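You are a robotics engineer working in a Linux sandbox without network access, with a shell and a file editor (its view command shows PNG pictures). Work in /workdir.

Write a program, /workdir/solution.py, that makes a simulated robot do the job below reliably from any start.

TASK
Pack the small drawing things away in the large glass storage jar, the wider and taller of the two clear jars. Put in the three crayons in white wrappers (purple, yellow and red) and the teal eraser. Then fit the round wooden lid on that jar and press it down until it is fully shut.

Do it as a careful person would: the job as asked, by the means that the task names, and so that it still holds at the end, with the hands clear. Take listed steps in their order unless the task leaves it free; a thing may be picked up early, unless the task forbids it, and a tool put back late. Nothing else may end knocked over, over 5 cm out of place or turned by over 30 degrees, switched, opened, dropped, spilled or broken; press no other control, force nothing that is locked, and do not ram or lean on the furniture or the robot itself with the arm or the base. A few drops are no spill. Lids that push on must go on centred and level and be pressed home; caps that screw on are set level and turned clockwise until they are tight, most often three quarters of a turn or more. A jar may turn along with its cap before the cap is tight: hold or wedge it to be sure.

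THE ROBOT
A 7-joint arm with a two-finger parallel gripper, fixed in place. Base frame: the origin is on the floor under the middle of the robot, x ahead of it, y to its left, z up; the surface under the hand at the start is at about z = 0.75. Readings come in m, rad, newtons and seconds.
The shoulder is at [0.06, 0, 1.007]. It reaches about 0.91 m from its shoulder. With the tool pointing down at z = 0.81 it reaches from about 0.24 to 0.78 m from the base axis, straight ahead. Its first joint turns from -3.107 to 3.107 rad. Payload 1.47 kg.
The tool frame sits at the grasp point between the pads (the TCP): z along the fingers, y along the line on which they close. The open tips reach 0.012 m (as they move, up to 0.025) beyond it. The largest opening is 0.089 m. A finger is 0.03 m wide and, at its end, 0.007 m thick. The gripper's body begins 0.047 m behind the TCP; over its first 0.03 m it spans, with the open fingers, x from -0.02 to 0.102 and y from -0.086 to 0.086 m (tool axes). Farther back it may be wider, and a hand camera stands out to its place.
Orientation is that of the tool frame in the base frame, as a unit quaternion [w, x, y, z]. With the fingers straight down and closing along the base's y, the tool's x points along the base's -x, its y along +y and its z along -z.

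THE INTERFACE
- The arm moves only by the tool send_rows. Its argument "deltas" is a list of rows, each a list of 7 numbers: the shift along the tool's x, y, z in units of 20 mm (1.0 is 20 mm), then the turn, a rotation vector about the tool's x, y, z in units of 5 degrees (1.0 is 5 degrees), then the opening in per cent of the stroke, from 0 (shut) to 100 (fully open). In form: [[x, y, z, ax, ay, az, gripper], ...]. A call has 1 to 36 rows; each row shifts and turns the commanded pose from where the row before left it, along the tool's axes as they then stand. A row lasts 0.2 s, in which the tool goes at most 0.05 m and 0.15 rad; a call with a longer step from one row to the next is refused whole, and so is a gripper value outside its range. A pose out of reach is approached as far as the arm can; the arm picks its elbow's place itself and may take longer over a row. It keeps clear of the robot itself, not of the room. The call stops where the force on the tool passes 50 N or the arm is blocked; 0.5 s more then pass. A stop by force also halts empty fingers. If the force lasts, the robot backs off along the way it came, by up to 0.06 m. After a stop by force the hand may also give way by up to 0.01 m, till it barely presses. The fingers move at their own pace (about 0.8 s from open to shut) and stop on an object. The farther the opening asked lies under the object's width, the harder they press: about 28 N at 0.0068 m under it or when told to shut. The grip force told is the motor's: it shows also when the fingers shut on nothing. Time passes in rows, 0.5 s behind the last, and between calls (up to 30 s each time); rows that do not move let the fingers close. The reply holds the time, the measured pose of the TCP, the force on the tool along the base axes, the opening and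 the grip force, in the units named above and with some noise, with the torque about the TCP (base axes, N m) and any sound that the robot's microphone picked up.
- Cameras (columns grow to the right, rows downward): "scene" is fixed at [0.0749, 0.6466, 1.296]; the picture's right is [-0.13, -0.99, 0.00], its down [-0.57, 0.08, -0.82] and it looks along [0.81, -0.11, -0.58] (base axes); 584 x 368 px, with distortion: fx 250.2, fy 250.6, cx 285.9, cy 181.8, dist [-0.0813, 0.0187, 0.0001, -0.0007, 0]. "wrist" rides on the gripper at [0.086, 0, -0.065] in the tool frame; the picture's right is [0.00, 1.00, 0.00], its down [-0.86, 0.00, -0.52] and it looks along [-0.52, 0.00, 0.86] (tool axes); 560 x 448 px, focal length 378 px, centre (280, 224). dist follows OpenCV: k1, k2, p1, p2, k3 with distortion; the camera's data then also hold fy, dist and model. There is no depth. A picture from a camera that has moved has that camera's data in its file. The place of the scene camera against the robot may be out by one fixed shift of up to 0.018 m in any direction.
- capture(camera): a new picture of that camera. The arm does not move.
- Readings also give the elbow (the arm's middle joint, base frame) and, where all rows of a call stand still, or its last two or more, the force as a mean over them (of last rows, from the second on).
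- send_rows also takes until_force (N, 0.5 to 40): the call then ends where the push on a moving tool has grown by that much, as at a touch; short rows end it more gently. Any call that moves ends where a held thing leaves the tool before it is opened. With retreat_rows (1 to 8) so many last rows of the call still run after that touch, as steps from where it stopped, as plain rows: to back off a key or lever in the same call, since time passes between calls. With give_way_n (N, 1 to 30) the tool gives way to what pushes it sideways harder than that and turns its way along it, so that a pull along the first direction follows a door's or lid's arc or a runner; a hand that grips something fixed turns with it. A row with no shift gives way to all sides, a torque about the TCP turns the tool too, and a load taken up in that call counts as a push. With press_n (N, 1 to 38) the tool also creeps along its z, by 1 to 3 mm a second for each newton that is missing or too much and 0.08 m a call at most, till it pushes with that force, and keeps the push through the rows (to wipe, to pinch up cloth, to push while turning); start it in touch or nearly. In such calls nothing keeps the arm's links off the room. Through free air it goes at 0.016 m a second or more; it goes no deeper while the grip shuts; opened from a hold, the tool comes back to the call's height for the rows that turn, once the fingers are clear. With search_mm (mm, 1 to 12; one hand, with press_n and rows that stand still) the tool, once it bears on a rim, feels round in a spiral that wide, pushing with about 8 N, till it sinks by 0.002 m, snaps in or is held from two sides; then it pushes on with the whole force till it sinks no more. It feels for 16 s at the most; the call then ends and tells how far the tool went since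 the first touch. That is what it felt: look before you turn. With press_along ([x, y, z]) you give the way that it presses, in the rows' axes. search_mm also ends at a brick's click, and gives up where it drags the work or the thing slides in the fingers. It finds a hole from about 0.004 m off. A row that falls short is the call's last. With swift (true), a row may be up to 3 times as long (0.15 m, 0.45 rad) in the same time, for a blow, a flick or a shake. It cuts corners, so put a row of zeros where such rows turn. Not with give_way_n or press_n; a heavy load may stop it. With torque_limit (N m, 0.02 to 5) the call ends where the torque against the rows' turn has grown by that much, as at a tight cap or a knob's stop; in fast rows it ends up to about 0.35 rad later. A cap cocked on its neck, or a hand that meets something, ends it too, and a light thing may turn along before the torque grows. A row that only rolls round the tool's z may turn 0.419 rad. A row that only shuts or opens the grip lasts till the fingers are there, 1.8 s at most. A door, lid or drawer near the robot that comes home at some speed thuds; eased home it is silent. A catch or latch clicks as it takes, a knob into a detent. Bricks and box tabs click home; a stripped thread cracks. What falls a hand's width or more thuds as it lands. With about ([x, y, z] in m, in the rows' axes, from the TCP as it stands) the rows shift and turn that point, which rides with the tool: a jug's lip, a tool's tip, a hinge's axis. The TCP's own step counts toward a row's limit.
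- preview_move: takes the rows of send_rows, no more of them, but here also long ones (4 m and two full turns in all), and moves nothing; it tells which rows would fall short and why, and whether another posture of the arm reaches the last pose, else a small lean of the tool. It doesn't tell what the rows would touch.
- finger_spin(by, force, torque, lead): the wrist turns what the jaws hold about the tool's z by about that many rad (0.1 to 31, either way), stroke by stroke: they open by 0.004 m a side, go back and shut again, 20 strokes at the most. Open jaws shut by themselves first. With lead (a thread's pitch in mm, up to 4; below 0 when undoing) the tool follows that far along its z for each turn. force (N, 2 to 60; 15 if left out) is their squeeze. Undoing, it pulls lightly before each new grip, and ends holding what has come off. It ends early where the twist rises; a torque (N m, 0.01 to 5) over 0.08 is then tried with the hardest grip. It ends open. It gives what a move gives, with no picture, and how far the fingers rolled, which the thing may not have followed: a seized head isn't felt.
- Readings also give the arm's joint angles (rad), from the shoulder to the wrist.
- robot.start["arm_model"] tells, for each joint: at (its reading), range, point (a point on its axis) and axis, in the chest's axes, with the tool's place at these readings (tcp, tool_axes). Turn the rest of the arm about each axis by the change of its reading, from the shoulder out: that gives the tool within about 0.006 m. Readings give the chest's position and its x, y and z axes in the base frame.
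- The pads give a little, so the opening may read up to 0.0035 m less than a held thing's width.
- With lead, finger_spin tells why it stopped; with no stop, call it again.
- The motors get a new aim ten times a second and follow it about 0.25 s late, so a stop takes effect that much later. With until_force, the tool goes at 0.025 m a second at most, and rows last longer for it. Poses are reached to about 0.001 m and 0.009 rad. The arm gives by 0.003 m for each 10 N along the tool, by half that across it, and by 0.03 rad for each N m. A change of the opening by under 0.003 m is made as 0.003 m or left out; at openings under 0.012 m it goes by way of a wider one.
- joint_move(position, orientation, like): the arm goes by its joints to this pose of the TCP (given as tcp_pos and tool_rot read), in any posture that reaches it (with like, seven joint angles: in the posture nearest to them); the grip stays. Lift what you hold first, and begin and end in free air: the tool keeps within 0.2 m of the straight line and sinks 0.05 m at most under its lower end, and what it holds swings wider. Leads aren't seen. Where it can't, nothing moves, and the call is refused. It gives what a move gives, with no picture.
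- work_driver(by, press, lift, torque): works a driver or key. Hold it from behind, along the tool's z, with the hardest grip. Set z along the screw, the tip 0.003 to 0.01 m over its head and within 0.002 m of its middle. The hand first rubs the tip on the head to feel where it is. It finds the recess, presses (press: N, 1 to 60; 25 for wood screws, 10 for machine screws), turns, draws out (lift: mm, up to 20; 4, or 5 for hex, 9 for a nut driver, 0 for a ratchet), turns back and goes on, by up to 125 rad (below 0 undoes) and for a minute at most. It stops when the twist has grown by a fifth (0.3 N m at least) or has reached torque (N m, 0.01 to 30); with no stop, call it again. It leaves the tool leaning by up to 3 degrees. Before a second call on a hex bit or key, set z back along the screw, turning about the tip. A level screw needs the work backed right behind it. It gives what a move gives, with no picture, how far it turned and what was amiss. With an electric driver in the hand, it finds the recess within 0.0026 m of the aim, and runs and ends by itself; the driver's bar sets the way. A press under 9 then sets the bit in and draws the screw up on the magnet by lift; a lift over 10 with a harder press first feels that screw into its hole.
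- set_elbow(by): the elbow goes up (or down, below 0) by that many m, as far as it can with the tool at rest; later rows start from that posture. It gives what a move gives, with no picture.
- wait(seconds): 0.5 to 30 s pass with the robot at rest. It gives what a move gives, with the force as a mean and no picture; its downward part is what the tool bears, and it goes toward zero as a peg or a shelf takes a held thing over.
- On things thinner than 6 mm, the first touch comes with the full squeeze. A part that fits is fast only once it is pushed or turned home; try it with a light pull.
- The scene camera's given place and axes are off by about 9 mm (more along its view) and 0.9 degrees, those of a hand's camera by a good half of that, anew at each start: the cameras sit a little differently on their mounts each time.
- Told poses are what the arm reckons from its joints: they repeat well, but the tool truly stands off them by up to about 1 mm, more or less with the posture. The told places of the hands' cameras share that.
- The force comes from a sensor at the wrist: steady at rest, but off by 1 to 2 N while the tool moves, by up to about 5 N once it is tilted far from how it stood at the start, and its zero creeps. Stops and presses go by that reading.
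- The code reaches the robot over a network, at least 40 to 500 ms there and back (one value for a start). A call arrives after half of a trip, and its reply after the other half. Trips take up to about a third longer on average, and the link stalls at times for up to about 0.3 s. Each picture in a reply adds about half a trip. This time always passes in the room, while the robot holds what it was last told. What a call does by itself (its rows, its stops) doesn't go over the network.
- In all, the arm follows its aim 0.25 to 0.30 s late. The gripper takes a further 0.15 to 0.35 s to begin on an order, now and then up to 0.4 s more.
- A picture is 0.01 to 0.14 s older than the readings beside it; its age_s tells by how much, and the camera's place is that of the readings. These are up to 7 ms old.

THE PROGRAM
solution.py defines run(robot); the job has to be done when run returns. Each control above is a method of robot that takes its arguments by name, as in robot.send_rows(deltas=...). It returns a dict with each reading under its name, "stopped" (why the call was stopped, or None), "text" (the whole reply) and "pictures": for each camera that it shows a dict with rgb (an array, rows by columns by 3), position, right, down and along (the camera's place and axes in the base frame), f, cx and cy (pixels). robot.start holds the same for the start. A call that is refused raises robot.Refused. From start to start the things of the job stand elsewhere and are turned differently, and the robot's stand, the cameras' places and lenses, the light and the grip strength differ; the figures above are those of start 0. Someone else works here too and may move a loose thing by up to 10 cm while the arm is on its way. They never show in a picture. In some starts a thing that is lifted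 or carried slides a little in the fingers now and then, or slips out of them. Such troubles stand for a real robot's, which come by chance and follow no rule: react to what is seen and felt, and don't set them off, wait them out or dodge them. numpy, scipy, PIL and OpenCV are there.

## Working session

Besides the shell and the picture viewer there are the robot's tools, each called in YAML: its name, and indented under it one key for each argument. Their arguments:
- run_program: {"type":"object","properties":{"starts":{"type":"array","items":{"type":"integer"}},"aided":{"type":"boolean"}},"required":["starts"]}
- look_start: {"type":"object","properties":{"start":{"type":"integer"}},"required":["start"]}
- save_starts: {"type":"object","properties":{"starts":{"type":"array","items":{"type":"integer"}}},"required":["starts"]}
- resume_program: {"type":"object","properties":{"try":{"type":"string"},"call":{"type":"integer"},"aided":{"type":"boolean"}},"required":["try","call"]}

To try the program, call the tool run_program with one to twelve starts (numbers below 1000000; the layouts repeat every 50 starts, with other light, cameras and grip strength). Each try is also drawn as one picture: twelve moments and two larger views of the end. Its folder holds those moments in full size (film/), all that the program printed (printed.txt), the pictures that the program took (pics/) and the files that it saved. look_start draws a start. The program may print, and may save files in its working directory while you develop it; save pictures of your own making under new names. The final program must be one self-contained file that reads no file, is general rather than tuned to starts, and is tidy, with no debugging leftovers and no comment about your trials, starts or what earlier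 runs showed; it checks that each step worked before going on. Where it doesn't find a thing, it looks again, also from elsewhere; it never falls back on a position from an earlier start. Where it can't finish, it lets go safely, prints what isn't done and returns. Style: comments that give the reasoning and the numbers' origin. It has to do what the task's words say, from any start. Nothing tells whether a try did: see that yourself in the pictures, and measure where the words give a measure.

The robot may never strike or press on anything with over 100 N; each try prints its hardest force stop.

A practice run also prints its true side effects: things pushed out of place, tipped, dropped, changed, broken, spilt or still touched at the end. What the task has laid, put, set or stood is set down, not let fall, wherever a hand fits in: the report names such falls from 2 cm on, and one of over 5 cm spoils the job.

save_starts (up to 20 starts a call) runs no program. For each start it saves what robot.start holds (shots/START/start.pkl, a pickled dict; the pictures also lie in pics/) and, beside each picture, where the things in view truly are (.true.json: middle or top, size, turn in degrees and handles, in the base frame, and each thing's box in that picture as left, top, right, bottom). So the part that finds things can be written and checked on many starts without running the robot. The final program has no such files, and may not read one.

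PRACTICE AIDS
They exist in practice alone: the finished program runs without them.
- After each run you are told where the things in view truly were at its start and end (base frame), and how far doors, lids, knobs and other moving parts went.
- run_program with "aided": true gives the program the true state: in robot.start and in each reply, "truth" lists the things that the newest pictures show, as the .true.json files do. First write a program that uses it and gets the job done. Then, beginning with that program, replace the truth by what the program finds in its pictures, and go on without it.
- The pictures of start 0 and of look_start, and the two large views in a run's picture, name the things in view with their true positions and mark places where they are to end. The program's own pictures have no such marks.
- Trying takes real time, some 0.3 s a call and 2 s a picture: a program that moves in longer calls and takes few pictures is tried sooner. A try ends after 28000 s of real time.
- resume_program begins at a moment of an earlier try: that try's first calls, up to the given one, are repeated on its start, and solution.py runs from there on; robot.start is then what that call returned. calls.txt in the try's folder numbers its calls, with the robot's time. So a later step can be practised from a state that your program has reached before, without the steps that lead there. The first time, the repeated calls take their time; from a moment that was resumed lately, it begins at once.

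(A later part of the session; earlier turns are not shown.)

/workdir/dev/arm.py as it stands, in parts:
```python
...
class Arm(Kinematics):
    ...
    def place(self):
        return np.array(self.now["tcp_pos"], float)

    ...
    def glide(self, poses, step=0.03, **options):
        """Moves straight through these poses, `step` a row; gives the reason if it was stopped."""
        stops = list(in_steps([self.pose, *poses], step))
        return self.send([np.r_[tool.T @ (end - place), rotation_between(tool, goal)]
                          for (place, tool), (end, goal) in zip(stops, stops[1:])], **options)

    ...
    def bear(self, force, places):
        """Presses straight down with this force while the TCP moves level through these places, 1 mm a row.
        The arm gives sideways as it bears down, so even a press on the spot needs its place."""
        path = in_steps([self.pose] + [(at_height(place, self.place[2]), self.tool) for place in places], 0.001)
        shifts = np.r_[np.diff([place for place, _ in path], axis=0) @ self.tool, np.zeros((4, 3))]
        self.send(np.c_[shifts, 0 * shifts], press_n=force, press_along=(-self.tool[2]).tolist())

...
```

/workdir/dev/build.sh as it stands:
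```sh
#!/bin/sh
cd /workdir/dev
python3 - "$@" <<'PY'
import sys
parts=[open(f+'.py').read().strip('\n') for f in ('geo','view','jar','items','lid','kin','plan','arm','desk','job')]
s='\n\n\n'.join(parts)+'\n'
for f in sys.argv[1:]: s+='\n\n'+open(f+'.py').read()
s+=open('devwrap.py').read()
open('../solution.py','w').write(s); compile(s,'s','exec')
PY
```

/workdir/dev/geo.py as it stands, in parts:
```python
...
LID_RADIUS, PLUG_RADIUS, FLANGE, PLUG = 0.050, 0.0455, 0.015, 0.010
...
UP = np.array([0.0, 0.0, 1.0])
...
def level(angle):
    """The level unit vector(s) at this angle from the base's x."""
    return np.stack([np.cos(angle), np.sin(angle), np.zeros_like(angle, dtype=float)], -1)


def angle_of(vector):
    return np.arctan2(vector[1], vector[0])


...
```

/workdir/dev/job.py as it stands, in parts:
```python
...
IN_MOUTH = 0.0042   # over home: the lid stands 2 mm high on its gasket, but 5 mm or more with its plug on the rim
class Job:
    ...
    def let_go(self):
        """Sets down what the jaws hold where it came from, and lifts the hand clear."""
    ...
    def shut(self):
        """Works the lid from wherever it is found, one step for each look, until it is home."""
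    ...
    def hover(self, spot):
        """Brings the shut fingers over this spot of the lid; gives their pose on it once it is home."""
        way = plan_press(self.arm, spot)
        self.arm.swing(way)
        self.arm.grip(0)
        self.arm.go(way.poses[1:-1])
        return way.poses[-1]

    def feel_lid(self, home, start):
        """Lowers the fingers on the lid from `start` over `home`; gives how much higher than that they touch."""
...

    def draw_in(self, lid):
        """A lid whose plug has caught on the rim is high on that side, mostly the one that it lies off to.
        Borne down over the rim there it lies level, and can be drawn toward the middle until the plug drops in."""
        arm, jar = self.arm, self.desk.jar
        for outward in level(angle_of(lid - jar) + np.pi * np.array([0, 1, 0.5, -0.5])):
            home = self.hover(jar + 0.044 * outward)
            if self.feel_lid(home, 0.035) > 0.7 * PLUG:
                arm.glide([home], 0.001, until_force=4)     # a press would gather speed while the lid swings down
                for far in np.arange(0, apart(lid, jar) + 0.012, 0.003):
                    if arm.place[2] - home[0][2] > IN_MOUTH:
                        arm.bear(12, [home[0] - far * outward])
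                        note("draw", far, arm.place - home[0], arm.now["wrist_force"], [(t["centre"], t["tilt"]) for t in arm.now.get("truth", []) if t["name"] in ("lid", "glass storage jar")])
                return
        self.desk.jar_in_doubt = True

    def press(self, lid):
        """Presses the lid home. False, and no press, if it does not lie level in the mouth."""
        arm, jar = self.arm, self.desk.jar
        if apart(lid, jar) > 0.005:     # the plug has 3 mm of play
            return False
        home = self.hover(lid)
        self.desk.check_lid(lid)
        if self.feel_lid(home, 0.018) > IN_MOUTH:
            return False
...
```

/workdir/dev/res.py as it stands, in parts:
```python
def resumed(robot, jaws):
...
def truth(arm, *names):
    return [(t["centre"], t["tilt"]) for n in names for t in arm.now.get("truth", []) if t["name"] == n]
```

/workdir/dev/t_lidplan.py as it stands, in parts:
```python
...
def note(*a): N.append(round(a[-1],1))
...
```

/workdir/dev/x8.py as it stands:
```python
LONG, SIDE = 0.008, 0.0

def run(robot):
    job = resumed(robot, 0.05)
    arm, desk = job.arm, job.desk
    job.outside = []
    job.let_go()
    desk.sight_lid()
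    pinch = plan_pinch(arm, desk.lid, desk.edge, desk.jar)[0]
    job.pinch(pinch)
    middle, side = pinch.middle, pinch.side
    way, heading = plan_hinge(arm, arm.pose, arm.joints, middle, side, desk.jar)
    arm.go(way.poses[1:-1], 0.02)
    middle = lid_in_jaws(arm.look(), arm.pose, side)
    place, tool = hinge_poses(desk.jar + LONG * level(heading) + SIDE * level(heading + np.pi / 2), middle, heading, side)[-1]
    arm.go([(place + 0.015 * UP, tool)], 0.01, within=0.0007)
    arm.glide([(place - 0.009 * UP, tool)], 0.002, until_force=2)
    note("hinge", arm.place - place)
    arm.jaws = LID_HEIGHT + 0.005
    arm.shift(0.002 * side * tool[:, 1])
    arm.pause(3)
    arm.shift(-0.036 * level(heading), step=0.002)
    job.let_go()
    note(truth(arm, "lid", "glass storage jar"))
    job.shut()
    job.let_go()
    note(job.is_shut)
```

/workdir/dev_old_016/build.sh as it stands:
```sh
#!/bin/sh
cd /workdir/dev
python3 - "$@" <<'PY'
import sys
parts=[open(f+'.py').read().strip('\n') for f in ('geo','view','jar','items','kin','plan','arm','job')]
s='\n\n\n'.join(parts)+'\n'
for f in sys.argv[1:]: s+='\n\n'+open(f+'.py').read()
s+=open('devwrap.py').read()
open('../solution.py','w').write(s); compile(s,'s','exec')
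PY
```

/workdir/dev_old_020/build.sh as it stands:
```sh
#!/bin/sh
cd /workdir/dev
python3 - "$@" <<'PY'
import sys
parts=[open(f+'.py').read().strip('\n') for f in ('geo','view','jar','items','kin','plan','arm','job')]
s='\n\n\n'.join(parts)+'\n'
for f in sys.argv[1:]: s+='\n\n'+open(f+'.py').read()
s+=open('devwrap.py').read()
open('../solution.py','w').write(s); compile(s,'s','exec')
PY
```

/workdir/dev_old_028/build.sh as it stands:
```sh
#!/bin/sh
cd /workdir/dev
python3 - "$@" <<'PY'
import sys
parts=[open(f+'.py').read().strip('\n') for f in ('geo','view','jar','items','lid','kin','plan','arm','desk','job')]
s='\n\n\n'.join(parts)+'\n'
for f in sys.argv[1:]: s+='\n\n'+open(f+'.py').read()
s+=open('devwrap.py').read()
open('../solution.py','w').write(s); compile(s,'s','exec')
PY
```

resume_program:
  try: "029_start24"
  call: 129
  aided: true

```text
start 24: the program ran to its end; ended at 1091 s after 401 calls; force stops 0; side effects: none; picture: runs/035_start24/film.png
truly, at the start (base frame, m): crayon middle [0.315, 0.462, 0.754], turned 127.0 degrees; glass storage jar middle [0.575, 0.385, 0.832], turned 78.0 degrees; crayon middle [0.406, 0.53, 0.754], turned -97.0 degrees; crayon middle [0.12, 0.552, 0.754], turned 10.0 degrees; eraser middle [0.27, 0.581, 0.756], turned 173.0 degrees
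truly, at the end (base frame, m): crayon middle [0.583, 0.372, 0.762], turned 115.0 degrees; glass storage jar middle [0.576, 0.368, 0.832], turned 78.0 degrees; crayon middle [0.573, 0.367, 0.76], turned -57.0 degrees; crayon middle [0.573, 0.374, 0.771], turned -159.0 degrees; eraser middle [0.57, 0.356, 0.769], turned -160.0 degrees; lid middle [0.574, 0.371, 0.923], turned 172.0 degrees; blue paintbrush middle [0.765, 0.331, 0.852], turned -5.0 degrees; green paintbrush middle [0.795, 0.288, 0.851], turned -126.0 degrees; bamboo slats middle [0.55, 0.622, 0.763], turned to 100.2 degrees (shut 100.0, open 0.0); brush pot middle [0.792, 0.318, 0.805], turned 135.0 degrees; bamboo slats middle [0.552, 0.62, 0.756], turned to 57.9 degrees (shut 58.0, open 0.0); bamboo slats middle [0.541, 0.632, 0.762], turned to 47.8 degrees (shut 48.0, open 0.0); bamboo slats middle [0.538, 0.635, 0.751], turned to -0.0 degrees (shut 30.0, open 0.0); bamboo slats middle [0.529, 0.643, 0.756], turned to -8.8 degrees (shut -9.0, open 0.0); pencil middle [0.594, 0.636, 0.754], turned 142.0 degrees; bamboo slats middle [0.517, 0.655, 0.754], turned to -17.0 degrees (shut -17.0, open 0.0)
truly, parts that move: wooden paint box lid turns from 0 (shut) to 112 (open) degrees: 112 at the start, 112 to 112 on the way, 112 at the end; brass hook turns from 0 (shut) to 80 (open) degrees: 80 at the start, 80 to 80 on the way, 80 at the end; bamboo slats turns from 100 (shut) to 0 (open) degrees: 100.2 at the start, 100.2 to 100.2 on the way, 100.2 at the end; bamboo slats turns from 48 (shut) to 0 (open) degrees: 47.8 at the start, 47.8 to 47.8 on the way, 47.8 at the end; bamboo slats turns from 30 (shut) to 0 (open) degrees: -0 at the start, -0 to -0 on the way, -0 at the end; bamboo slats turns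 from -9 (shut) to 0 (open) degrees: -8.8 at the start, -8.8 to -8.8 on the way, -8.8 at the end; bamboo slats turns from -17 (shut) to 0 (open) degrees: -17 at the start, -17 to -17 on the way, -17 at the end; bamboo slats turns from 30 (shut) to 0 (open) degrees: 0 at the start, 0 to 0 on the way, 0 at the end
lid: the fingers do not find it on the jar; trying again
lid: the fingers do not find it on the jar; trying again
lid: the fingers do not find it on the jar; trying again
lid: the fingers do not find it on the jar; trying again
lid: the fingers do not find it on the jar; trying again
lid: the fingers do not find it on the jar; trying again
lid: the fingers do not find it on the jar; trying again
lid: the fingers do not find it on the jar; trying again
lid: the fingers do not find it on the jar; trying again
lid: the fingers do not find it on the jar; trying again
lid: the fingers do not find it on the jar; trying again
lid: the fingers do not find it on the jar; trying again
lid: the fingers do not find it on the jar; trying again
lid: the fingers do not find it on the jar; trying again
lid: the fingers do not find it on the jar; trying again
lid: the fingers do not find it on the jar; trying again
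lid: the fingers do not find it on the jar; trying again
lid: the fingers do not find it on the jar; trying again
lid: the fingers do not find it on the jar; trying again
```

```bash
cd /workdir; head -70 runs/035_start24/notes.txt | cut -c1-220
```

```text
[11] enter lid [0.5564 0.0887 0.775 ] 0.806
[14] jar watch [-0.0228 -0.0789  0.    ] 0.290 2.631
[14] sight lid [0.5563 0.0886 0.775 ] 0.986 (np.float64(0.02099523189468252), np.float64(45.12317803375386))
[14] pinch [0.    0.    0.054] 55.123 [-0.7646 -0.2902  0.172   2.458   1.6163  1.5911  2.5414]
[19] at lid [-0.0009  0.0003  0.    ] [0.5, 0.9, 0.2] [-0.635  0.817  0.178  2.251  1.658  1.436  1.637]
[20] grip 0.0252 28.700 [0.4, 1.4, 0.7]
[21] plan plan_hinge 0.405
[27]    stopped: stopped in row 7: the force on the tool changed by as much as was asked; the commanded pos
[27] hinge [0.0003 0.001  0.0064]
[32] [([0.574, 0.394, 0.924], 25), ([0.575, 0.385, 0.832], 0)]
[36] lid on jar [-0.0001  0.0085  0.181 ] 0.708
[36] plan plan_press 0.400
[42]    stopped: stopped in row 25: the force on the tool changed by as much as was asked; the commanded po
[42] feel [-0.0001  0.0005  0.012 ] [0.3, 0.3, 0.3]
[43]    stopped: stopped in row 6: the force on the tool changed by as much as was asked; the commanded pos
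[44] draw 0.0000 [0.0002 0.0009 0.0105] [-2.0, 0.3, 11.6] [([0.575, 0.386, 0.832], 0), ([0.573, 0.388, 0.923], 8)]
[45] draw 0.0030 [-0.0004 -0.0004  0.0105] [-0.3, 4.1, 12.0] [([0.575, 0.385, 0.832], 0), ([0.573, 0.388, 0.923], 8)]
[46] draw 0.0060 [-0.0005 -0.005   0.0104] [-0.4, 5.3, 11.3] [([0.575, 0.381, 0.832], 0), ([0.573, 0.384, 0.923], 8)]
[47] draw 0.0090 [ 0.0004 -0.0089  0.0102] [-1.2, 5.0, 12.1] [([0.576, 0.378, 0.832], 0), ([0.574, 0.38, 0.923], 8)]
[48] draw 0.0120 [ 0.0007 -0.0125  0.01  ] [-0.7, 5.0, 11.7] [([0.576, 0.374, 0.832], 0), ([0.574, 0.376, 0.923], 8)]
[49] draw 0.0150 [ 0.0008 -0.0148  0.0101] [-0.4, 4.5, 11.8] [([0.576, 0.372, 0.832], 0), ([0.574, 0.374, 0.923], 8)]
[50] draw 0.0180 [ 0.0003 -0.0179  0.0101] [-0.5, 4.8, 11.9] [([0.576, 0.369, 0.832], 0), ([0.574, 0.371, 0.923], 8)]
[55] lid on jar [-0.001  -0.0143  0.181 ] 0.972
[55] plan plan_press 0.0000
[61]    stopped: stopped in row 7: the force on the tool changed by as much as was asked; the commanded pos
[61] feel [ 0.0006 -0.0002  0.003 ] [0.3, 0.0, 0.2]
[61] plan plan_press 0.551
[68] PRINT lid: the fingers do not find it on the jar; trying again
[73] lid on jar [-0.0012 -0.0143  0.181 ] 0.986
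[73] plan plan_press 0.0000
[80]    stopped: stopped in row 10: the force on the tool changed by as much as was asked; the commanded po
[80] feel [-0.0003  0.0002  0.0033] [0.5, 0.3, 0.7]
[80] plan plan_press 0.577
[89] PRINT lid: the fingers do not find it on the jar; trying again
[94] lid on jar [-0.001  -0.0143  0.181 ] 0.986
[94] plan plan_press 0.0000
[101]    stopped: stopped in row 7: the force on the tool changed by as much as was asked; the commanded pos
[101] feel [ 0.     -0.      0.0033] [0.1, 0.2, 0.3]
[101] plan plan_press 0.558
[107] PRINT lid: the fingers do not find it on the jar; trying again
[112] lid on jar [-0.0012 -0.0143  0.181 ] 0.986
[112] plan plan_press 0.0000
[118]    stopped: stopped in row 6: the force on the tool changed by as much as was asked; the commanded pos
[118] feel [-0.0005  0.0002  0.0033] [0.2, -0.1, 0.2]
[118] plan plan_press 0.575
[124] PRINT lid: the fingers do not find it on the jar; trying again
[129] lid on jar [-0.0011 -0.0143  0.181 ] 1.000
[129] plan plan_press 0.0000
[136]    stopped: stopped in row 10: the force on the tool changed by as much as was asked; the commanded po
[136] feel [-0.0003  0.0005  0.0031] [0.4, 0.2, 0.9]
[136] plan plan_press 0.560
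[143] PRINT lid: the fingers do not find it on the jar; trying again
[148] lid on jar [-0.0015 -0.0142  0.181 ] 0.986
[148] plan plan_press 0.0000
[154]    stopped: stopped in row 6: the force on the tool changed by as much as was asked; the commanded pos
[154] feel [-0.0002 -0.0001  0.0031] [0.1, -0.1, 0.4]
[154] plan plan_press 0.611
[161] PRINT lid: the fingers do not find it on the jar; trying again
[166] lid on jar [-0.001  -0.0144  0.181 ] 0.986
[166] plan plan_press 0.0000
[174]    stopped: stopped in row 6: the force on the tool changed by as much as was asked; the commanded pos
[174] feel [ 0.0004 -0.      0.003 ] [0.0, 0.4, 0.2]
[174] plan plan_press 0.554
[182] PRINT lid: the fingers do not find it on the jar; trying again
[187] lid on jar [-0.0011 -0.0143  0.181 ] 0.986
[187] plan plan_press 0.0000
[193]    stopped: stopped in row 8: the force on the tool changed by as much as was asked; the commanded pos
[193] feel [0.     0.0009 0.003 ] [0.1, 0.1, 0.4]
[193] plan plan_press 0.563
[199] PRINT lid: the fingers do not find it on the jar; trying again
```

```bash
cd /workdir; grep -il chord dev/* dev_old_016/* 2>/dev/null; for f in dev/e1.py dev/e2.py dev/e3.py dev/e4.py; do echo "== $f"; head -40 $f; done | cut -c1-170; ls runs | head -20; grep -l "draw" runs/*/notes.txt
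```

```text
== dev/e1.py
def run(robot):
    a=Arm(robot)
    print([m for m in dir(robot) if not m.startswith('__')])
    print(robot.start.get('truth'))
    L=np.array([0.608,0.156,0.763]); J=np.array([0.582,0.367,0.75])
    r=a.go([0.55,0.15,1.05],down(0.0)); print(r['text']); print(r.keys())
    a.go([0.57,0.156,0.85],down(0.0))
    a.cap()
    a.go([0.53,0.14,0.83],down(0.0,0.6))
    a.cap()
    # low from the side
    a.go([0.53,0.08,0.85],down(0.7,0.6))
    r=robot.preview_move(deltas=a.rows([([0.53,0.07,0.80],down(0.7,1.0))])); print(r)
    a.go([0.53,0.07,0.80],down(0.7,1.0))
    a.cap()
    a.go([0.53,0.07,0.95],down(0.7,0.5))
    a.go([0.53,0.30,1.0],down(0.7,0.0))
    a.cap()
    a.go([0.582,0.367,1.0],down(0.7,0.0))
    a.cap()
== dev/e2.py
def tr(a,n):
    return [ (t['centre'],t.get('yaw'),t.get('tilt')) for t in a.last['truth'] if t['name']==n]
def run(robot):
    a=Arm(robot); k=Kin(robot.start); a.log=lambda *x:None
    L=np.array([0.608,0.156,0.75]); L0=L.copy()
    R=down(np.radians(135))
    p=L+[0.03,-0.03,0.25]
    a.jm(p,R,k.ik(p,R)); a.cap(); a.jaw(100)
    rng=np.random.default_rng(0)
    for z in (0.0235,0.027,0.030,0.033):
      for rel in (0,-3,-6,-9,-12,-15):
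        L=np.array(tr(a,'lid')[0][0]); L[2]=0.75; ly=tr(a,'lid')[0][1]
        yaw=ly+rel
        if (L-L0)@[-1,1,0]>0.03: yaw-=180
        R=down(np.radians(yaw)); h=-R[:,0]
        p=L-h*0.05+[0,0,0.06]
        if np.linalg.norm(Rot.from_matrix(a.R.T@R).as_rotvec())>1:
            a.go(a.p+[0,0,0.2]); a.jm(p+[0,0,0.2],R,k.ik(p+[0,0,0.2],R))
        a.path([(p,R),(L-h*0.05+[0,0,z],R)],step=0.02)
        a.go(L-h*(0.033)+[0,0,z],R,step=0.002)
        l0=tr(a,'lid')[0]; rel0=a.R.T@(l0[0]-a.p)
        a.jaw(96.5,3); o1=(a.last['opening'],a.last['grasp_force'])
        a.go(a.p+[0,0,0.015],R,step=0.003); l1=tr(a,'lid')[0]; o2=(a.last['opening'],a.last['grasp_force'])
        print(z,rel,round(yaw),np.round(rel0*1000,1),o1,o2,l1)
        a.go(a.p-[0,0,0.015],R,step=0.003)
        a.jaw(100)
        a.go(a.p-h*0.01+[0,0,0.04],R)
== dev/e3.py
def tr(a,n):
    return [ (t['centre'],t.get('yaw'),t.get('tilt')) for t in a.last['truth'] if t['name']==n]
def wrap(x): return (x+np.pi)%(2*np.pi)-np.pi
def run(robot):
    a=Arm(robot); k=Kin(robot.start)
    T=robot.start['truth']
    J=np.array([t for t in T if t['name']=='glass storage jar'][0]['centre']); J[2]=0.75
    def pickyaw(p,y):
        az=np.arctan2(p[1],p[0]-.06)+np.pi
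        return y if abs(wrap(y-az))<np.pi/2 else y+np.pi
    first=True
    for t in [t for t in T if t['name']=='eraser']+[t for t in T if t['name']=='crayon']:
        c=np.array(t['centre']); y=pickyaw(c,np.radians(t['yaw']))
        R=down(y); h=-R[:,0]
        cr=t['name']=='crayon'
        pitch=0
        if cr:
            pitch=-0.6; R=down(y,pitch); c=c+h*0.025
        p=np.r_[c[:2],1.0]
        a.jm(p,R,k.ik(p,R))
        z=0.75+0.002+0.025*np.cos(pitch)+0.015*abs(np.sin(pitch))
        tip=np.r_[c[:2],z]-np.r_[R[:2,2],0]*0.025
        a.go(tip+[0,0,0.03],R,grip=45)
        a.go(tip,R,step=0.005)
        a.cap()
        a.jaw(0 if cr else 15,3)
        a.go(a.p+[0,0,0.25],R)
        a.cap()
        R=down(np.arctan2(J[1],J[0])+np.pi); h=-R[:,0]
        p=J+h*(0.02 if cr else 0)
        a.go(p+[0,0,0.28],R)
        a.cap()
        a.go(p+[0,0,0.164-(0.035 if cr else 0.02)],R,step=0.005,until_force=3)
        a.cap()
        a.jaw(20 if cr else 33,3); print(a.last['text'])
        a.cap()
        print(tr(a,'crayon'),tr(a,'eraser'),tr(a,'glass storage jar'))
        a.go(p+[0,0,0.28],R)
    L=np.array([0.608,0.156,0.75])
    R=down(np.radians(135-11)); h=-R[:,0]
== dev/e4.py
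def run(robot):
    a=Arm(robot); k=Kin(robot.start)
    c=robot.start['pictures']['scene']
    ax=unit(np.r_[c['along'][:2],0])
    p=c['position']+ax*0.33+[0,0,-0.2]
    az=np.arctan2(ax[1],ax[0])
    for dy in (0,np.pi/2,np.pi):
        R=down(az+dy+np.pi)
        a.jm(p,R,k.ik(p,R))
        for g in (100,0):
            a.jaw(g,2); a.cap('scene')
003_start6
004_start6
005_start6
006_start6
007_start6
008_start6
009_start6
011_start23
012_start0
013_start1
013_start10
013_start11
013_start12
013_start13
013_start2
013_start3
013_start4
013_start5
013_start7
013_start8
runs/019_start6/notes.txt
runs/024_start2/notes.txt
runs/029_start10/notes.txt
runs/032_start24/notes.txt
runs/034_start24/notes.txt
runs/035_start24/notes.txt
```

```bash
cd /workdir; for f in runs/0[12]*/notes.txt; do h=$(grep -h "\] hinge" $f | sed -E 's/.*hinge +[-0-9.]+ +\[([^]]*)\].*/\1/' | awk '{printf "%s ", $3}'); l=$(grep -h "lid on jar" $f | sed -E 's/.*lid on jar (\[[^]]*\]|None).*/\1/' | head -1); d=$(grep -c "\] draw" $f); [ -n "$h" ] && echo "$(dirname $f | cut -d/ -f2) $h | $l | $d"; done
```

```text
021_start0 -0.001  | [0.0011 0.0024 0.181 ] | 0
021_start15 -0.0013  | [-0.      0.0023  0.181 ] | 0
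023_start1 -0.0035  | [-0.0001  0.001   0.181 ] | 0
023_start19 -0.001  | [-0.0002 -0.0007  0.181 ] | 0
023_start2 -0.0013  | [ 0.0018 -0.008   0.181 ] | 0
023_start20 -0.0012  | [-0.0013  0.0026  0.181 ] | 0
023_start5 -0.0007  | [0.0003 0.0009 0.181 ] | 0
025_start1 -0.0021  | [-0.0003  0.0013  0.181 ] | 0
025_start19 -0.0004  | [-0.0004  0.0013  0.181 ] | 0
025_start2 0.0031  | [-0.0004  0.0021  0.181 ] | 0
025_start21 -0.002  | [-0.0001  0.0025  0.181 ] | 0
025_start25 -0.0015  | [0.0004 0.0032 0.181 ] | 0
025_start3 -0.0003  | [0.0008 0.0017 0.181 ] | 0
026_start17 -0.0013  | [-0.0003  0.0026  0.181 ] | 0
026_start22 -0.0017  | [0.0003 0.0028 0.181 ] | 0
026_start23 -0.0018  | [0.0002 0.002  0.181 ] | 0
026_start31 -0.0019  | [-0.0001  0.0027  0.181 ] | 0
026_start32 -0.0016  | [-0.0001  0.0022  0.181 ] | 0
026_start35 -0.005 -0.0025  | None | 0
026_start39 -0.001  | [-0.      0.0035  0.181 ] | 0
026_start65 -0.0001  | [-0.0002  0.002   0.181 ] | 0
028_start10 -0.0007  | [0.0001 0.0018 0.181 ] | 0
028_start11 -0.0004  | [-0.0005  0.0027  0.181 ] | 0
028_start35 -0.0023  | [0.0009 0.0023 0.181 ] | 0
028_start39 -0.0026  | [-0.0002  0.0034  0.181 ] | 0
028_start7 -0.0009  | [-0.0018  0.0012  0.181 ] | 0
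028_start8 -0.0012  | [-0.0003  0.003   0.181 ] | 0
028_start9 -0.0027  | [-0.0013  0.0011  0.181 ] | 0
029_start10 0.003  | None | 31
029_start12 -0.0014  | [-0.0007  0.0029  0.181 ] | 0
029_start13 -0.0015  | [-0.0002  0.0027  0.181 ] | 0
029_start24 -0.0025  | [-0.0006  0.0031  0.181 ] | 0
029_start26 -0.0013  | [-0.      0.0022  0.181 ] | 0
029_start27 -0.0025  | [-0.0011  0.0031  0.181 ] | 0
029_start28 -0.0001  | [-0.0001  0.0019  0.181 ] | 0
029_start4 -0.0013  | [-0.      0.0024  0.181 ] | 0
```

```bash
cd /workdir; cat > dev/x9.py <<'EOF'
def run(robot):
    job = resumed(robot, 0)
    arm, desk = job.arm, job.desk
    job.outside = []
    T = lambda: truth(arm, "lid", "glass storage jar")
    outward = np.array([0, 1.0, 0]); across = np.cross(UP, outward)
    here = arm.place - 0.0105 * UP
    for force, a, b in PATH:
        arm.bear(force, [here + a / 1000 * outward + b / 1000 * across])
        note("draw", force, a, b, arm.place - here, arm.now["wrist_force"], T())
        if arm.place[2] - here[2] < IN_MOUTH:
            break
PATH = [(12, 1, 0), (12, 2, 0), (12, 3, 0), (20, 3, 0), (20, 2, 0), (20, 1, 0), (20, 0, 0), (20, -1, 0), (20, -2, 0), (20, -3, 0),
        (30, 0, 0), (30, 2, 0), (30, 0, 0), (30, -2, 0), (30, -4, 0)]
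EOF
dev/build.sh res x9; sed -n 40,48p runs/035_start24/calls.txt | cut -c1-150;  sed -n 170,176p runs/035_start24/calls.txt | cut -c1-150; head -5 runs/035_start24/calls.txt | cut -c1-150
```

```text
40 63.3 s send_rows
41 63.4 s capture
42 65.6 s send_rows
43 68.2 s send_rows
44 71.8 s joint_move
45 72.6 s send_rows
46 72.6 s capture
47 74.4 s joint_move
48 76.4 s send_rows
170 295.1 s send_rows
171 296.8 s send_rows
172 298.4 s send_rows
173 300.6 s send_rows
174 303.2 s send_rows
175 305.6 s send_rows
176 307.9 s send_rows
1 2.5 s joint_move
2 3.3 s send_rows
3 3.4 s capture
4 4.8 s joint_move
5 5.6 s send_rows
```

resume_program:
  try: "035_start24"
  call: 172
  aided: true

```text
start 24: the program ran to its end; ended at 304 s after 3 calls; force stops 0; side effects: store jar/cap is still touched; picture: runs/036_start24/film.png
truly, at the start (base frame, m): crayon middle [0.315, 0.462, 0.754], turned 127.0 degrees; glass storage jar middle [0.575, 0.385, 0.832], turned 78.0 degrees; crayon middle [0.406, 0.53, 0.754], turned -97.0 degrees; crayon middle [0.12, 0.552, 0.754], turned 10.0 degrees; eraser middle [0.27, 0.581, 0.756], turned 173.0 degrees
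truly, at the end (base frame, m): crayon middle [0.582, 0.389, 0.762], turned 114.0 degrees; glass storage jar middle [0.575, 0.385, 0.832], turned 78.0 degrees; crayon middle [0.572, 0.383, 0.761], turned -58.0 degrees; crayon middle [0.573, 0.39, 0.772], turned -158.0 degrees; eraser middle [0.569, 0.372, 0.769], turned -160.0 degrees; lid middle [0.575, 0.384, 0.922], turned 175.0 degrees; brass hook middle [0.636, 0.533, 0.899], turned to 80.0 degrees (shut 0.0, open 80.0); wooden paint box lid middle [0.662, 0.542, 0.837], turned to 112.0 degrees (shut 0.0, open 112.0); glass jar middle [0.732, 0.442, 0.802], turned 135.0 degrees; blue paintbrush middle [0.765, 0.331, 0.852], turned -5.0 degrees; bamboo slats middle [0.55, 0.622, 0.763], turned to 100.2 degrees (shut 100.0, open 0.0); bamboo slats middle [0.552, 0.62, 0.756], turned to 57.9 degrees (shut 58.0, open 0.0); bamboo slats middle [0.541, 0.632, 0.762], turned to 47.8 degrees (shut 48.0, open 0.0); pencil middle [0.594, 0.636, 0.754], turned 142.0 degrees; bamboo slats middle [0.538, 0.635, 0.751], turned to -0.0 degrees (shut 30.0, open 0.0); brush pot middle [0.792, 0.318, 0.805], turned 135.0 degrees
truly, parts that move: bamboo slats turns from 100 (shut) to 0 (open) degrees: 100.2 at the start, 100.2 to 100.2 on the way, 100.2 at the end; bamboo slats turns from 48 (shut) to 0 (open) degrees: 47.8 at the start, 47.8 to 47.8 on the way, 47.8 at the end; bamboo slats turns from 30 (shut) to 0 (open) degrees: -0 at the start, -0 to -0 on the way, -0 at the end; bamboo slats turns from -9 (shut) to 0 (open) degrees: -8.8 at the start, -8.8 to -8.8 on the way, -8.8 at the end; bamboo slats turns from -17 (shut) to 0 (open) degrees: -17 at the start, -17 to -17 on the way, -17 at the end; bamboo slats turns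 from 30 (shut) to 0 (open) degrees: 0 at the start, 0 to 0 on the way, 0 at the end; brass hook turns from 0 (shut) to 80 (open) degrees: 80 at the start, 80 to 80 on the way, 80 at the end; wooden paint box lid turns from 0 (shut) to 112 (open) degrees: 112 at the start, 112 to 112 on the way, 112 at the end
```

```bash
cd /workdir; cat runs/036_start24/notes.txt | cut -c1-220
```

```text
[2] draw 12 1 0 [-0.0001  0.0004  0.0104] [-1.4, -0.2, 12.5] [([0.573, 0.389, 0.923], 7), ([0.575, 0.386, 0.832], 0)]
[3] draw 12 2 0 [-0.0006  0.0026  0.0095] [-1.7, 0.5, 11.6] [([0.573, 0.389, 0.927], 2), ([0.575, 0.385, 0.832], 0)]
[4] draw 12 3 0 [ 0.0006  0.0018 -0.0001] [-0.3, -0.5, 3.4] [([0.575, 0.384, 0.922], 6), ([0.575, 0.385, 0.832], 0)]
```

```bash
cd /workdir; python3 - <<'PY'
s=open('dev/job.py').read()
a=s.index('    def draw_in(self, lid):'); b=s.index('    def press(self, lid):')
s=s[:a]+'''    def draw_in(self, lid):
        """A lid whose plug has caught on the rim is high on that side, mostly the one that it lies off to, and
        its low side may be wedged in the mouth. Borne down over the rim and worked out and back by 3 mm,
        it comes level and slides in."""
        arm, jar = self.arm, self.desk.jar
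        self.desk.jar_in_doubt = True       # it may be dragged along
        for outward in level(angle_of(lid - jar) + np.pi * np.array([0, 1, 0.5, -0.5])):
            home = self.hover(jar + 0.044 * outward)
            if self.feel_lid(home, 0.035) > 0.7 * PLUG:
                arm.glide([home], 0.001, until_force=4)     # a press would gather speed while the lid swings down
                for out in (0.003, -0.003) * 2:
                    if arm.place[2] - home[0][2] > IN_MOUTH:
                        arm.bear(12, [home[0] + out * outward])
                        note("draw", out, arm.place - home[0], arm.now["wrist_force"], [(t["centre"], t["tilt"]) for t in arm.now.get("truth", []) if t["name"] in ("lid", "glass storage jar")])
                return

'''+s[b:]
open('dev/job.py','w').write(s)
PY
grep -h "\] jar \[" runs/02[4-9]*/notes.txt | awk '{print $(NF-1)}' | sort -n | tr '\n' ' '; echo; grep -n "\] jar \[" runs/029_start10/notes.txt runs/024_start2/notes.txt runs/026_start35/notes.txt
cat > dev/x9.py <<'EOF'
def run(robot):
    job = resumed(robot, 0)
    arm, desk = job.arm, job.desk
    job.outside = []
    job.let_go()
    desk.jar_in_doubt = True
    job.shut()
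    job.let_go()
    note(job.is_shut)
EOF
dev/build.sh res x9
```

```text
0.448 0.571 0.641 0.654 0.658 0.659 0.669 0.675 0.682 0.692 0.711 0.711 0.715 0.718 0.718 0.720 0.721 0.723 0.728 0.733 0.740 0.747 0.747 0.747 0.753 0.760 0.760 0.770 0.770 0.771 0.799 0.800 0.819 0.819 0.823 0.831 0.839 0.852 0.871 0.873 
runs/029_start10/notes.txt:3:[19] jar [0.5219 0.5108 0.75  ] [0.5218 0.511  0.75  ] 0.675 8.994
runs/029_start10/notes.txt:65:[94] jar [0.5218 0.511  0.75  ] [0.5217 0.5112 0.75  ] 0.571 8.557
runs/024_start2/notes.txt:1:[11] jar [0.4724 0.3474 0.75  ] [0.4733 0.3475 0.75  ] 0.448 8.567
runs/026_start35/notes.txt:3:[19] jar [0.6597 0.3743 0.75  ] [0.6597 0.3748 0.75  ] 0.800 9.576
runs/026_start35/notes.txt:139:[261] jar [0.6597 0.3748 0.75  ] [0.6596 0.375  0.75  ] 0.771 9.554
runs/026_start35/notes.txt:154:[311] jar [0.6596 0.375  0.75  ] [0.6596 0.3751 0.75  ] 0.770 9.561
```

resume_program:
  try: "035_start24"
  call: 178
  aided: true

```text
start 24: the program ran to its end; ended at 413 s after 60 calls; force stops 0; side effects: none; picture: runs/037_start24/film.png
truly, at the start (base frame, m): crayon middle [0.315, 0.462, 0.754], turned 127.0 degrees; glass storage jar middle [0.575, 0.385, 0.832], turned 78.0 degrees; crayon middle [0.406, 0.53, 0.754], turned -97.0 degrees; crayon middle [0.12, 0.552, 0.754], turned 10.0 degrees; eraser middle [0.27, 0.581, 0.756], turned 173.0 degrees
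truly, at the end (base frame, m): crayon middle [0.583, 0.373, 0.762], turned 115.0 degrees; glass storage jar middle [0.576, 0.369, 0.832], turned 78.0 degrees; crayon middle [0.573, 0.368, 0.761], turned -58.0 degrees; crayon middle [0.574, 0.374, 0.771], turned -159.0 degrees; eraser middle [0.57, 0.357, 0.769], turned -161.0 degrees; lid middle [0.577, 0.369, 0.917], turned 172.0 degrees; blue paintbrush middle [0.765, 0.331, 0.852], turned -5.0 degrees; green paintbrush middle [0.795, 0.288, 0.851], turned -126.0 degrees; brush pot middle [0.792, 0.318, 0.805], turned 135.0 degrees; bamboo slats middle [0.55, 0.622, 0.763], turned to 100.2 degrees (shut 100.0, open 0.0); bamboo slats middle [0.552, 0.62, 0.756], turned to 57.9 degrees (shut 58.0, open 0.0); bamboo slats middle [0.541, 0.632, 0.762], turned to 47.8 degrees (shut 48.0, open 0.0); bamboo slats middle [0.538, 0.635, 0.751], turned to -0.0 degrees (shut 30.0, open 0.0); bamboo slats middle [0.529, 0.643, 0.756], turned to -8.8 degrees (shut -9.0, open 0.0); bamboo slats middle [0.517, 0.655, 0.754], turned to -17.0 degrees (shut -17.0, open 0.0); bamboo brush roll middle [0.513, 0.66, 0.751], turned 135.0 degrees
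truly, parts that move: wooden paint box lid turns from 0 (shut) to 112 (open) degrees: 112 at the start, 112 to 112 on the way, 112 at the end; bamboo slats turns from 100 (shut) to 0 (open) degrees: 100.2 at the start, 100.2 to 100.2 on the way, 100.2 at the end; bamboo slats turns from 58 (shut) to 0 (open) degrees: 57.9 at the start, 57.9 to 57.9 on the way, 57.9 at the end; bamboo slats turns from 48 (shut) to 0 (open) degrees: 47.8 at the start, 47.8 to 47.8 on the way, 47.8 at the end; bamboo slats turns from 30 (shut) to 0 (open) degrees: -0 at the start, -0 to -0 on the way, -0 at the end; brass hook turns from 0 (shut) to 80 (open) degrees: 80 at the start, 80 to 80 on the way, 80 at the end; bamboo slats turns from -9 (shut) to 0 (open) degrees: -8.8 at the start, -8.8 to -8.8 on the way, -8.8 at the end; bamboo slats turns from -17 (shut) to 0 (open) degrees: -17 at the start, -17 to -17 on the way, -17 at the end
```

```bash
cd /workdir; cat runs/037_start24/notes.txt | grep -v "stopped:" | cut -c1-200 | head -60
```

```text
[12] jar [0.5755 0.3857 0.75  ] [0.5765 0.3693 0.75  ] 0.748 8.061
[15] lid on jar [-0.0019  0.0029  0.181 ] 0.972
[15] plan plan_press 0.0800
[20] lid face 153 1.0
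[23] feel [-0.0007  0.0009  0.0063] [0.7, 0.3, 0.9]
[23] plan plan_press 0.0800
[28] feel [-0.     -0.0005  0.0117] [0.4, 0.2, -0.1]
[30] draw 0.0030 [-0.0014  0.0025  0.0096] [-1.4, -1.3, 12.2] [([0.576, 0.369, 0.832], 0), ([0.574, 0.372, 0.927], 0)]
[31] draw -0.0030 [-0.0005  0.0011  0.0098] [-3.5, 2.3, 12.1] [([0.576, 0.369, 0.832], 0), ([0.575, 0.372, 0.926], 1)]
[32] draw 0.0030 [-0.      0.0013  0.0095] [-2.7, -0.1, 12.1] [([0.576, 0.369, 0.832], 0), ([0.576, 0.372, 0.926], 1)]
[33] draw -0.0030 [ 0.0019 -0.0051 -0.0004] [-0.9, -1.2, 7.2] [([0.576, 0.369, 0.832], 0), ([0.577, 0.369, 0.917], 0)]
[44] jar [0.5765 0.3693 0.75  ] [0.5766 0.3693 0.75  ] 0.740 7.617
[47] lid on jar [0.0005 0.0005 0.181 ] 0.917
[47] plan plan_press 0.0800
[52] lid face 154 1.0
[55]     heard: snap
stopped in row 20: the force on the tool changed
[55] feel [ 0.      0.0005 -0.0004] [0.2, -0.1, 0.5]
[56] press 12 [-0.0001  0.0005 -0.0005] [ 0.0004  0.0005 -0.0001] [-1.5, -1.0, 12.4] True
[60] feel [-0.0002  0.0003 -0.0002] [0.6, 0.4, 0.5]
[61] True
```

```bash
cd /workdir; dev/build.sh res x8
```

```text
(no output)
```

resume_program:
  try: "029_start24"
  call: 129
  aided: true

```text
start 24: the program ran to its end; ended at 348 s after 72 calls; force stops 0; side effects: none; picture: runs/038_start24/film.png
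truly, at the start (base frame, m): crayon middle [0.315, 0.462, 0.754], turned 127.0 degrees; glass storage jar middle [0.575, 0.385, 0.832], turned 78.0 degrees; crayon middle [0.406, 0.53, 0.754], turned -97.0 degrees; crayon middle [0.12, 0.552, 0.754], turned 10.0 degrees; eraser middle [0.27, 0.581, 0.756], turned 173.0 degrees
truly, at the end (base frame, m): crayon middle [0.582, 0.389, 0.762], turned 114.0 degrees; glass storage jar middle [0.575, 0.385, 0.832], turned 78.0 degrees; crayon middle [0.572, 0.384, 0.761], turned -58.0 degrees; crayon middle [0.573, 0.39, 0.772], turned -158.0 degrees; eraser middle [0.569, 0.373, 0.769], turned -160.0 degrees; lid middle [0.575, 0.385, 0.917], turned 173.0 degrees; blue paintbrush middle [0.765, 0.331, 0.852], turned -5.0 degrees; green paintbrush middle [0.795, 0.288, 0.851], turned -126.0 degrees; brush pot middle [0.792, 0.318, 0.805], turned 135.0 degrees; bamboo slats middle [0.55, 0.622, 0.763], turned to 100.2 degrees (shut 100.0, open 0.0); bamboo slats middle [0.552, 0.62, 0.756], turned to 57.9 degrees (shut 58.0, open 0.0); bamboo slats middle [0.541, 0.632, 0.762], turned to 47.8 degrees (shut 48.0, open 0.0); bamboo slats middle [0.538, 0.635, 0.751], turned to -0.0 degrees (shut 30.0, open 0.0); bamboo slats middle [0.529, 0.643, 0.756], turned to -8.8 degrees (shut -9.0, open 0.0); bamboo slats middle [0.517, 0.655, 0.754], turned to -17.0 degrees (shut -17.0, open 0.0); bamboo brush roll middle [0.513, 0.66, 0.751], turned 135.0 degrees
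truly, parts that move: wooden paint box lid turns from 0 (shut) to 112 (open) degrees: 112 at the start, 112 to 112 on the way, 112 at the end; brass hook turns from 0 (shut) to 80 (open) degrees: 80 at the start, 80 to 80 on the way, 80 at the end; bamboo slats turns from 100 (shut) to 0 (open) degrees: 100.2 at the start, 100.2 to 100.2 on the way, 100.2 at the end; bamboo slats turns from 48 (shut) to 0 (open) degrees: 47.8 at the start, 47.8 to 47.8 on the way, 47.8 at the end; bamboo slats turns from 30 (shut) to 0 (open) degrees: -0 at the start, -0 to -0 on the way, -0 at the end; bamboo slats turns from -9 (shut) to 0 (open) degrees: -8.8 at the start, -8.8 to -8.8 on the way, -8.8 at the end; bamboo slats turns from -17 (shut) to 0 (open) degrees: -17 at the start, -17 to -17 on the way, -17 at the end; bamboo slats turns from 30 (shut) to 0 (open) degrees: 0 at the start, 0 to 0 on the way, 0 at the end
```

```bash
cd /workdir; cat runs/038_start24/notes.txt | grep -v "stopped:\|plan " | cut -c1-200 | head -60; sed -i '1s/.*/LONG, SIDE = -0.006, 0.0/' dev/x8.py; dev/build.sh res x8
```

```text
[11] enter lid [0.5564 0.0888 0.775 ] 0.833
[14] jar watch [-0.0227 -0.0789  0.    ] 0.295 2.640
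[14] sight lid [0.5563 0.0888 0.775 ] 1.000 (np.float64(0.02095958119891813), np.float64(45.07199377855236))
[14] pinch [0.    0.    0.054] 55.072 [-0.7641 -0.2916  0.1722  2.4592  1.6173  1.59    2.5415]
[19] at lid [-0.      0.0001  0.0006] [0.2, 0.9, 0.2] [-0.635  0.81   0.18   2.255  1.663  1.429  1.646]
[20] grip 0.0252 27.700 [0.1, 0.6, 0.2]
[27] hinge [-0.0001  0.0003  0.0068]
[32] [([0.575, 0.395, 0.924], 25), ([0.575, 0.385, 0.832], 0)]
[36] lid on jar [-0.      0.0089  0.181 ] 0.722
[42] feel [0.0002 0.0005 0.0159] [0.0, 0.0, -0.3]
[44] draw 0.0030 [0.0009 0.0029 0.0092] [0.9, 1.0, 11.6] [([0.575, 0.385, 0.832], 0), ([0.575, 0.388, 0.928], 4)]
[45]     heard: snap
[45] draw -0.0030 [-0.001  -0.0026 -0.0001] [-1.3, 0.1, 12.0] [([0.575, 0.385, 0.832], 0), ([0.575, 0.385, 0.917], 0)]
[56] jar [0.5755 0.3857 0.75  ] [0.5757 0.3857 0.75  ] 0.632 7.681
[59] lid on jar [0.0002 0.0005 0.181 ] 0.903
[64] lid face 155 1.0
[67] feel [ 0.0001 -0.     -0.    ] [0.5, 0.2, 0.2]
[68] press 12 [-0.     -0.0001 -0.    ] [0.0001 0.0004 0.    ] [-1.7, -1.3, 12.3] True
[72] feel [-0.     -0.0001  0.0001] [0.3, 0.1, 0.3]
[73] True
```

resume_program:
  try: "029_start24"
  call: 129
  aided: true

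```text
start 24: the program ran to its end; ended at 347 s after 74 calls; force stops 0; side effects: none; picture: runs/039_start24/film.png
truly, at the start (base frame, m): crayon middle [0.315, 0.462, 0.754], turned 127.0 degrees; glass storage jar middle [0.575, 0.385, 0.832], turned 78.0 degrees; crayon middle [0.406, 0.53, 0.754], turned -97.0 degrees; crayon middle [0.12, 0.552, 0.754], turned 10.0 degrees; eraser middle [0.27, 0.581, 0.756], turned 173.0 degrees
truly, at the end (base frame, m): crayon middle [0.582, 0.389, 0.762], turned 114.0 degrees; glass storage jar middle [0.575, 0.385, 0.832], turned 78.0 degrees; crayon middle [0.572, 0.384, 0.761], turned -58.0 degrees; crayon middle [0.573, 0.39, 0.772], turned -158.0 degrees; eraser middle [0.569, 0.373, 0.769], turned -160.0 degrees; lid middle [0.575, 0.385, 0.917], turned 179.0 degrees; blue paintbrush middle [0.765, 0.331, 0.852], turned -5.0 degrees; green paintbrush middle [0.795, 0.288, 0.851], turned -126.0 degrees; brush pot middle [0.792, 0.318, 0.805], turned 135.0 degrees; bamboo slats middle [0.55, 0.622, 0.763], turned to 100.2 degrees (shut 100.0, open 0.0); bamboo slats middle [0.552, 0.62, 0.756], turned to 57.9 degrees (shut 58.0, open 0.0); bamboo slats middle [0.541, 0.632, 0.762], turned to 47.8 degrees (shut 48.0, open 0.0); bamboo slats middle [0.538, 0.635, 0.751], turned to -0.0 degrees (shut 30.0, open 0.0); bamboo slats middle [0.529, 0.643, 0.756], turned to -8.8 degrees (shut -9.0, open 0.0); bamboo slats middle [0.517, 0.655, 0.754], turned to -17.0 degrees (shut -17.0, open 0.0); bamboo brush roll middle [0.513, 0.66, 0.751], turned 135.0 degrees
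truly, parts that move: wooden paint box lid turns from 0 (shut) to 112 (open) degrees: 112 at the start, 112 to 112 on the way, 112 at the end; brass hook turns from 0 (shut) to 80 (open) degrees: 80 at the start, 80 to 80 on the way, 80 at the end; bamboo slats turns from 100 (shut) to 0 (open) degrees: 100.2 at the start, 100.2 to 100.2 on the way, 100.2 at the end; bamboo slats turns from 48 (shut) to 0 (open) degrees: 47.8 at the start, 47.8 to 47.8 on the way, 47.8 at the end; bamboo slats turns from 30 (shut) to 0 (open) degrees: -0 at the start, -0 to -0 on the way, -0 at the end; bamboo slats turns from -9 (shut) to 0 (open) degrees: -8.8 at the start, -8.8 to -8.8 on the way, -8.8 at the end; bamboo slats turns from -17 (shut) to 0 (open) degrees: -17 at the start, -17 to -17 on the way, -17 at the end; bamboo slats turns from 30 (shut) to 0 (open) degrees: 0 at the start, 0 to 0 on the way, 0 at the end
```

```bash
cd /workdir; cat runs/039_start24/notes.txt | grep -v "stopped:\|plan " | cut -c1-200 | head -60; sed -i '1s/.*/LONG, SIDE = 0.0, 0.007/' dev/x8.py; dev/build.sh res x8
```

```text
[11] enter lid [0.5564 0.0888 0.775 ] 0.833
[14] jar watch [-0.0229 -0.0793  0.    ] 0.297 2.648
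[14] sight lid [0.5562 0.0885 0.775 ] 1.000 (np.float64(0.02100592813577683), np.float64(45.10177389828297))
[14] pinch [0.    0.    0.054] 55.102 [-0.7651 -0.2907  0.172   2.4585  1.6162  1.5913  2.5414]
[19] at lid [0.0006 0.0007 0.0009] [0.4, 0.9, 0.3] [-0.634  0.819  0.176  2.246  1.658  1.442  1.642]
[20] grip 0.0257 27.700 [0.3, 0.9, 0.3]
[26] hinge [-0.0001 -0.0005 -0.0028]
[31] [([0.575, 0.376, 0.924], 21), ([0.575, 0.385, 0.832], 0)]
[35] lid on jar [ 0.0001 -0.0082  0.181 ] 0.764
[42] feel [ 0.0001 -0.0004  0.0213] [0.3, 0.3, -0.3]
[44] draw 0.0030 [ 0.001  -0.002  -0.0003] [-2.7, -1.6, 11.8] [([0.575, 0.385, 0.832], 0), ([0.575, 0.386, 0.918], 2)]
[55] jar [0.5755 0.3857 0.75  ] [0.5757 0.3857 0.75  ] 0.640 7.761
[58] lid on jar [0.     0.0003 0.181 ] 0.972
[63] lid face 154 1.0
[66] feel [ 0.0003 -0.0004  0.001 ] [0.3, -0.1, 0.6]
[67]     heard: snap
[67] press 12 [ 0.0004 -0.0003 -0.0002] [ 0.0001  0.0004 -0.0012] [-2.7, -2.4, 11.4] True
[68] press 20 [ 0.0004 -0.0003 -0.0002] [ 0.0001  0.0004 -0.0012] [-3.8, -2.9, 19.6] True
[74] feel [-0.0001  0.0007  0.0001] [0.3, 0.2, 0.5]
[75] True
```

resume_program:
  try: "029_start24"
  call: 129
  aided: true

```text
start 24: the program ran to its end; ended at 314 s after 52 calls; force stops 0; side effects: none; picture: runs/040_start24/film.png
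truly, at the start (base frame, m): crayon middle [0.315, 0.462, 0.754], turned 127.0 degrees; glass storage jar middle [0.575, 0.385, 0.832], turned 78.0 degrees; crayon middle [0.406, 0.53, 0.754], turned -97.0 degrees; crayon middle [0.12, 0.552, 0.754], turned 10.0 degrees; eraser middle [0.27, 0.581, 0.756], turned 173.0 degrees
truly, at the end (base frame, m): crayon middle [0.582, 0.389, 0.762], turned 114.0 degrees; glass storage jar middle [0.575, 0.385, 0.832], turned 78.0 degrees; crayon middle [0.572, 0.383, 0.761], turned -58.0 degrees; crayon middle [0.573, 0.39, 0.772], turned -158.0 degrees; eraser middle [0.569, 0.372, 0.769], turned -161.0 degrees; lid middle [0.575, 0.385, 0.917], turned 180.0 degrees; blue paintbrush middle [0.765, 0.331, 0.852], turned -5.0 degrees; green paintbrush middle [0.795, 0.288, 0.851], turned -126.0 degrees; brush pot middle [0.792, 0.318, 0.805], turned 135.0 degrees; bamboo slats middle [0.55, 0.622, 0.763], turned to 100.2 degrees (shut 100.0, open 0.0); bamboo slats middle [0.552, 0.62, 0.756], turned to 57.9 degrees (shut 58.0, open 0.0); bamboo slats middle [0.541, 0.632, 0.762], turned to 47.8 degrees (shut 48.0, open 0.0); bamboo slats middle [0.538, 0.635, 0.751], turned to -0.0 degrees (shut 30.0, open 0.0); bamboo slats middle [0.529, 0.643, 0.756], turned to -8.8 degrees (shut -9.0, open 0.0); bamboo slats middle [0.517, 0.655, 0.754], turned to -17.0 degrees (shut -17.0, open 0.0); bamboo brush roll middle [0.513, 0.66, 0.751], turned 135.0 degrees
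truly, parts that move: wooden paint box lid turns from 0 (shut) to 112 (open) degrees: 112 at the start, 112 to 112 on the way, 112 at the end; brass hook turns from 0 (shut) to 80 (open) degrees: 80 at the start, 80 to 80 on the way, 80 at the end; bamboo slats turns from 100 (shut) to 0 (open) degrees: 100.2 at the start, 100.2 to 100.2 on the way, 100.2 at the end; bamboo slats turns from 48 (shut) to 0 (open) degrees: 47.8 at the start, 47.8 to 47.8 on the way, 47.8 at the end; bamboo slats turns from 30 (shut) to 0 (open) degrees: -0 at the start, -0 to -0 on the way, -0 at the end; bamboo slats turns from -9 (shut) to 0 (open) degrees: -8.8 at the start, -8.8 to -8.8 on the way, -8.8 at the end; bamboo slats turns from -17 (shut) to 0 (open) degrees: -17 at the start, -17 to -17 on the way, -17 at the end; bamboo slats turns from 30 (shut) to 0 (open) degrees: 0 at the start, 0 to 0 on the way, 0 at the end
```

```bash
cd /workdir; cat runs/040_start24/notes.txt | grep -v "stopped:\|plan " | cut -c1-200 | head -60
```

```text
[11] enter lid [0.5564 0.0888 0.775 ] 0.833
[14] jar watch [-0.0257 -0.0807  0.    ] 0.253 2.687
[14] sight lid [0.5561 0.0884 0.775 ] 1.000 (np.float64(0.020959297303915533), np.float64(45.0958701374571))
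[14] pinch [0.    0.    0.054] 55.096 [-0.7653 -0.291   0.1719  2.4587  1.6162  1.5914  2.5414]
[18] at lid [-0.0007  0.      0.0004] [0.6, 0.8, 0.2] [-0.635  0.808  0.178  2.257  1.66   1.429  1.646]
[19] grip 0.0252 28.100 [0.6, 0.8, 0.3]
[25] hinge [ 0.0016 -0.001   0.0022]
[30] [([0.573, 0.387, 0.918], 0), ([0.575, 0.385, 0.832], 0)]
[34] lid on jar [-0.0013  0.0025  0.181 ] 0.958
[39] lid face 155 1.0
[42] feel [ 0.0004 -0.0001  0.0013] [0.4, 0.2, 0.4]
[46]     heard: snap
[46] press 12 [ 0.0014 -0.0019 -0.    ] [-0.0003  0.0007 -0.0013] [-2.0, 2.8, 10.6] True
[47] press 20 [ 0.0015 -0.0016 -0.    ] [-0.0002  0.001  -0.0013] [-5.4, 1.2, 20.7] True
[52] feel [ 0.     -0.0001 -0.0001] [0.0, 0.1, 0.2]
[53] True
```

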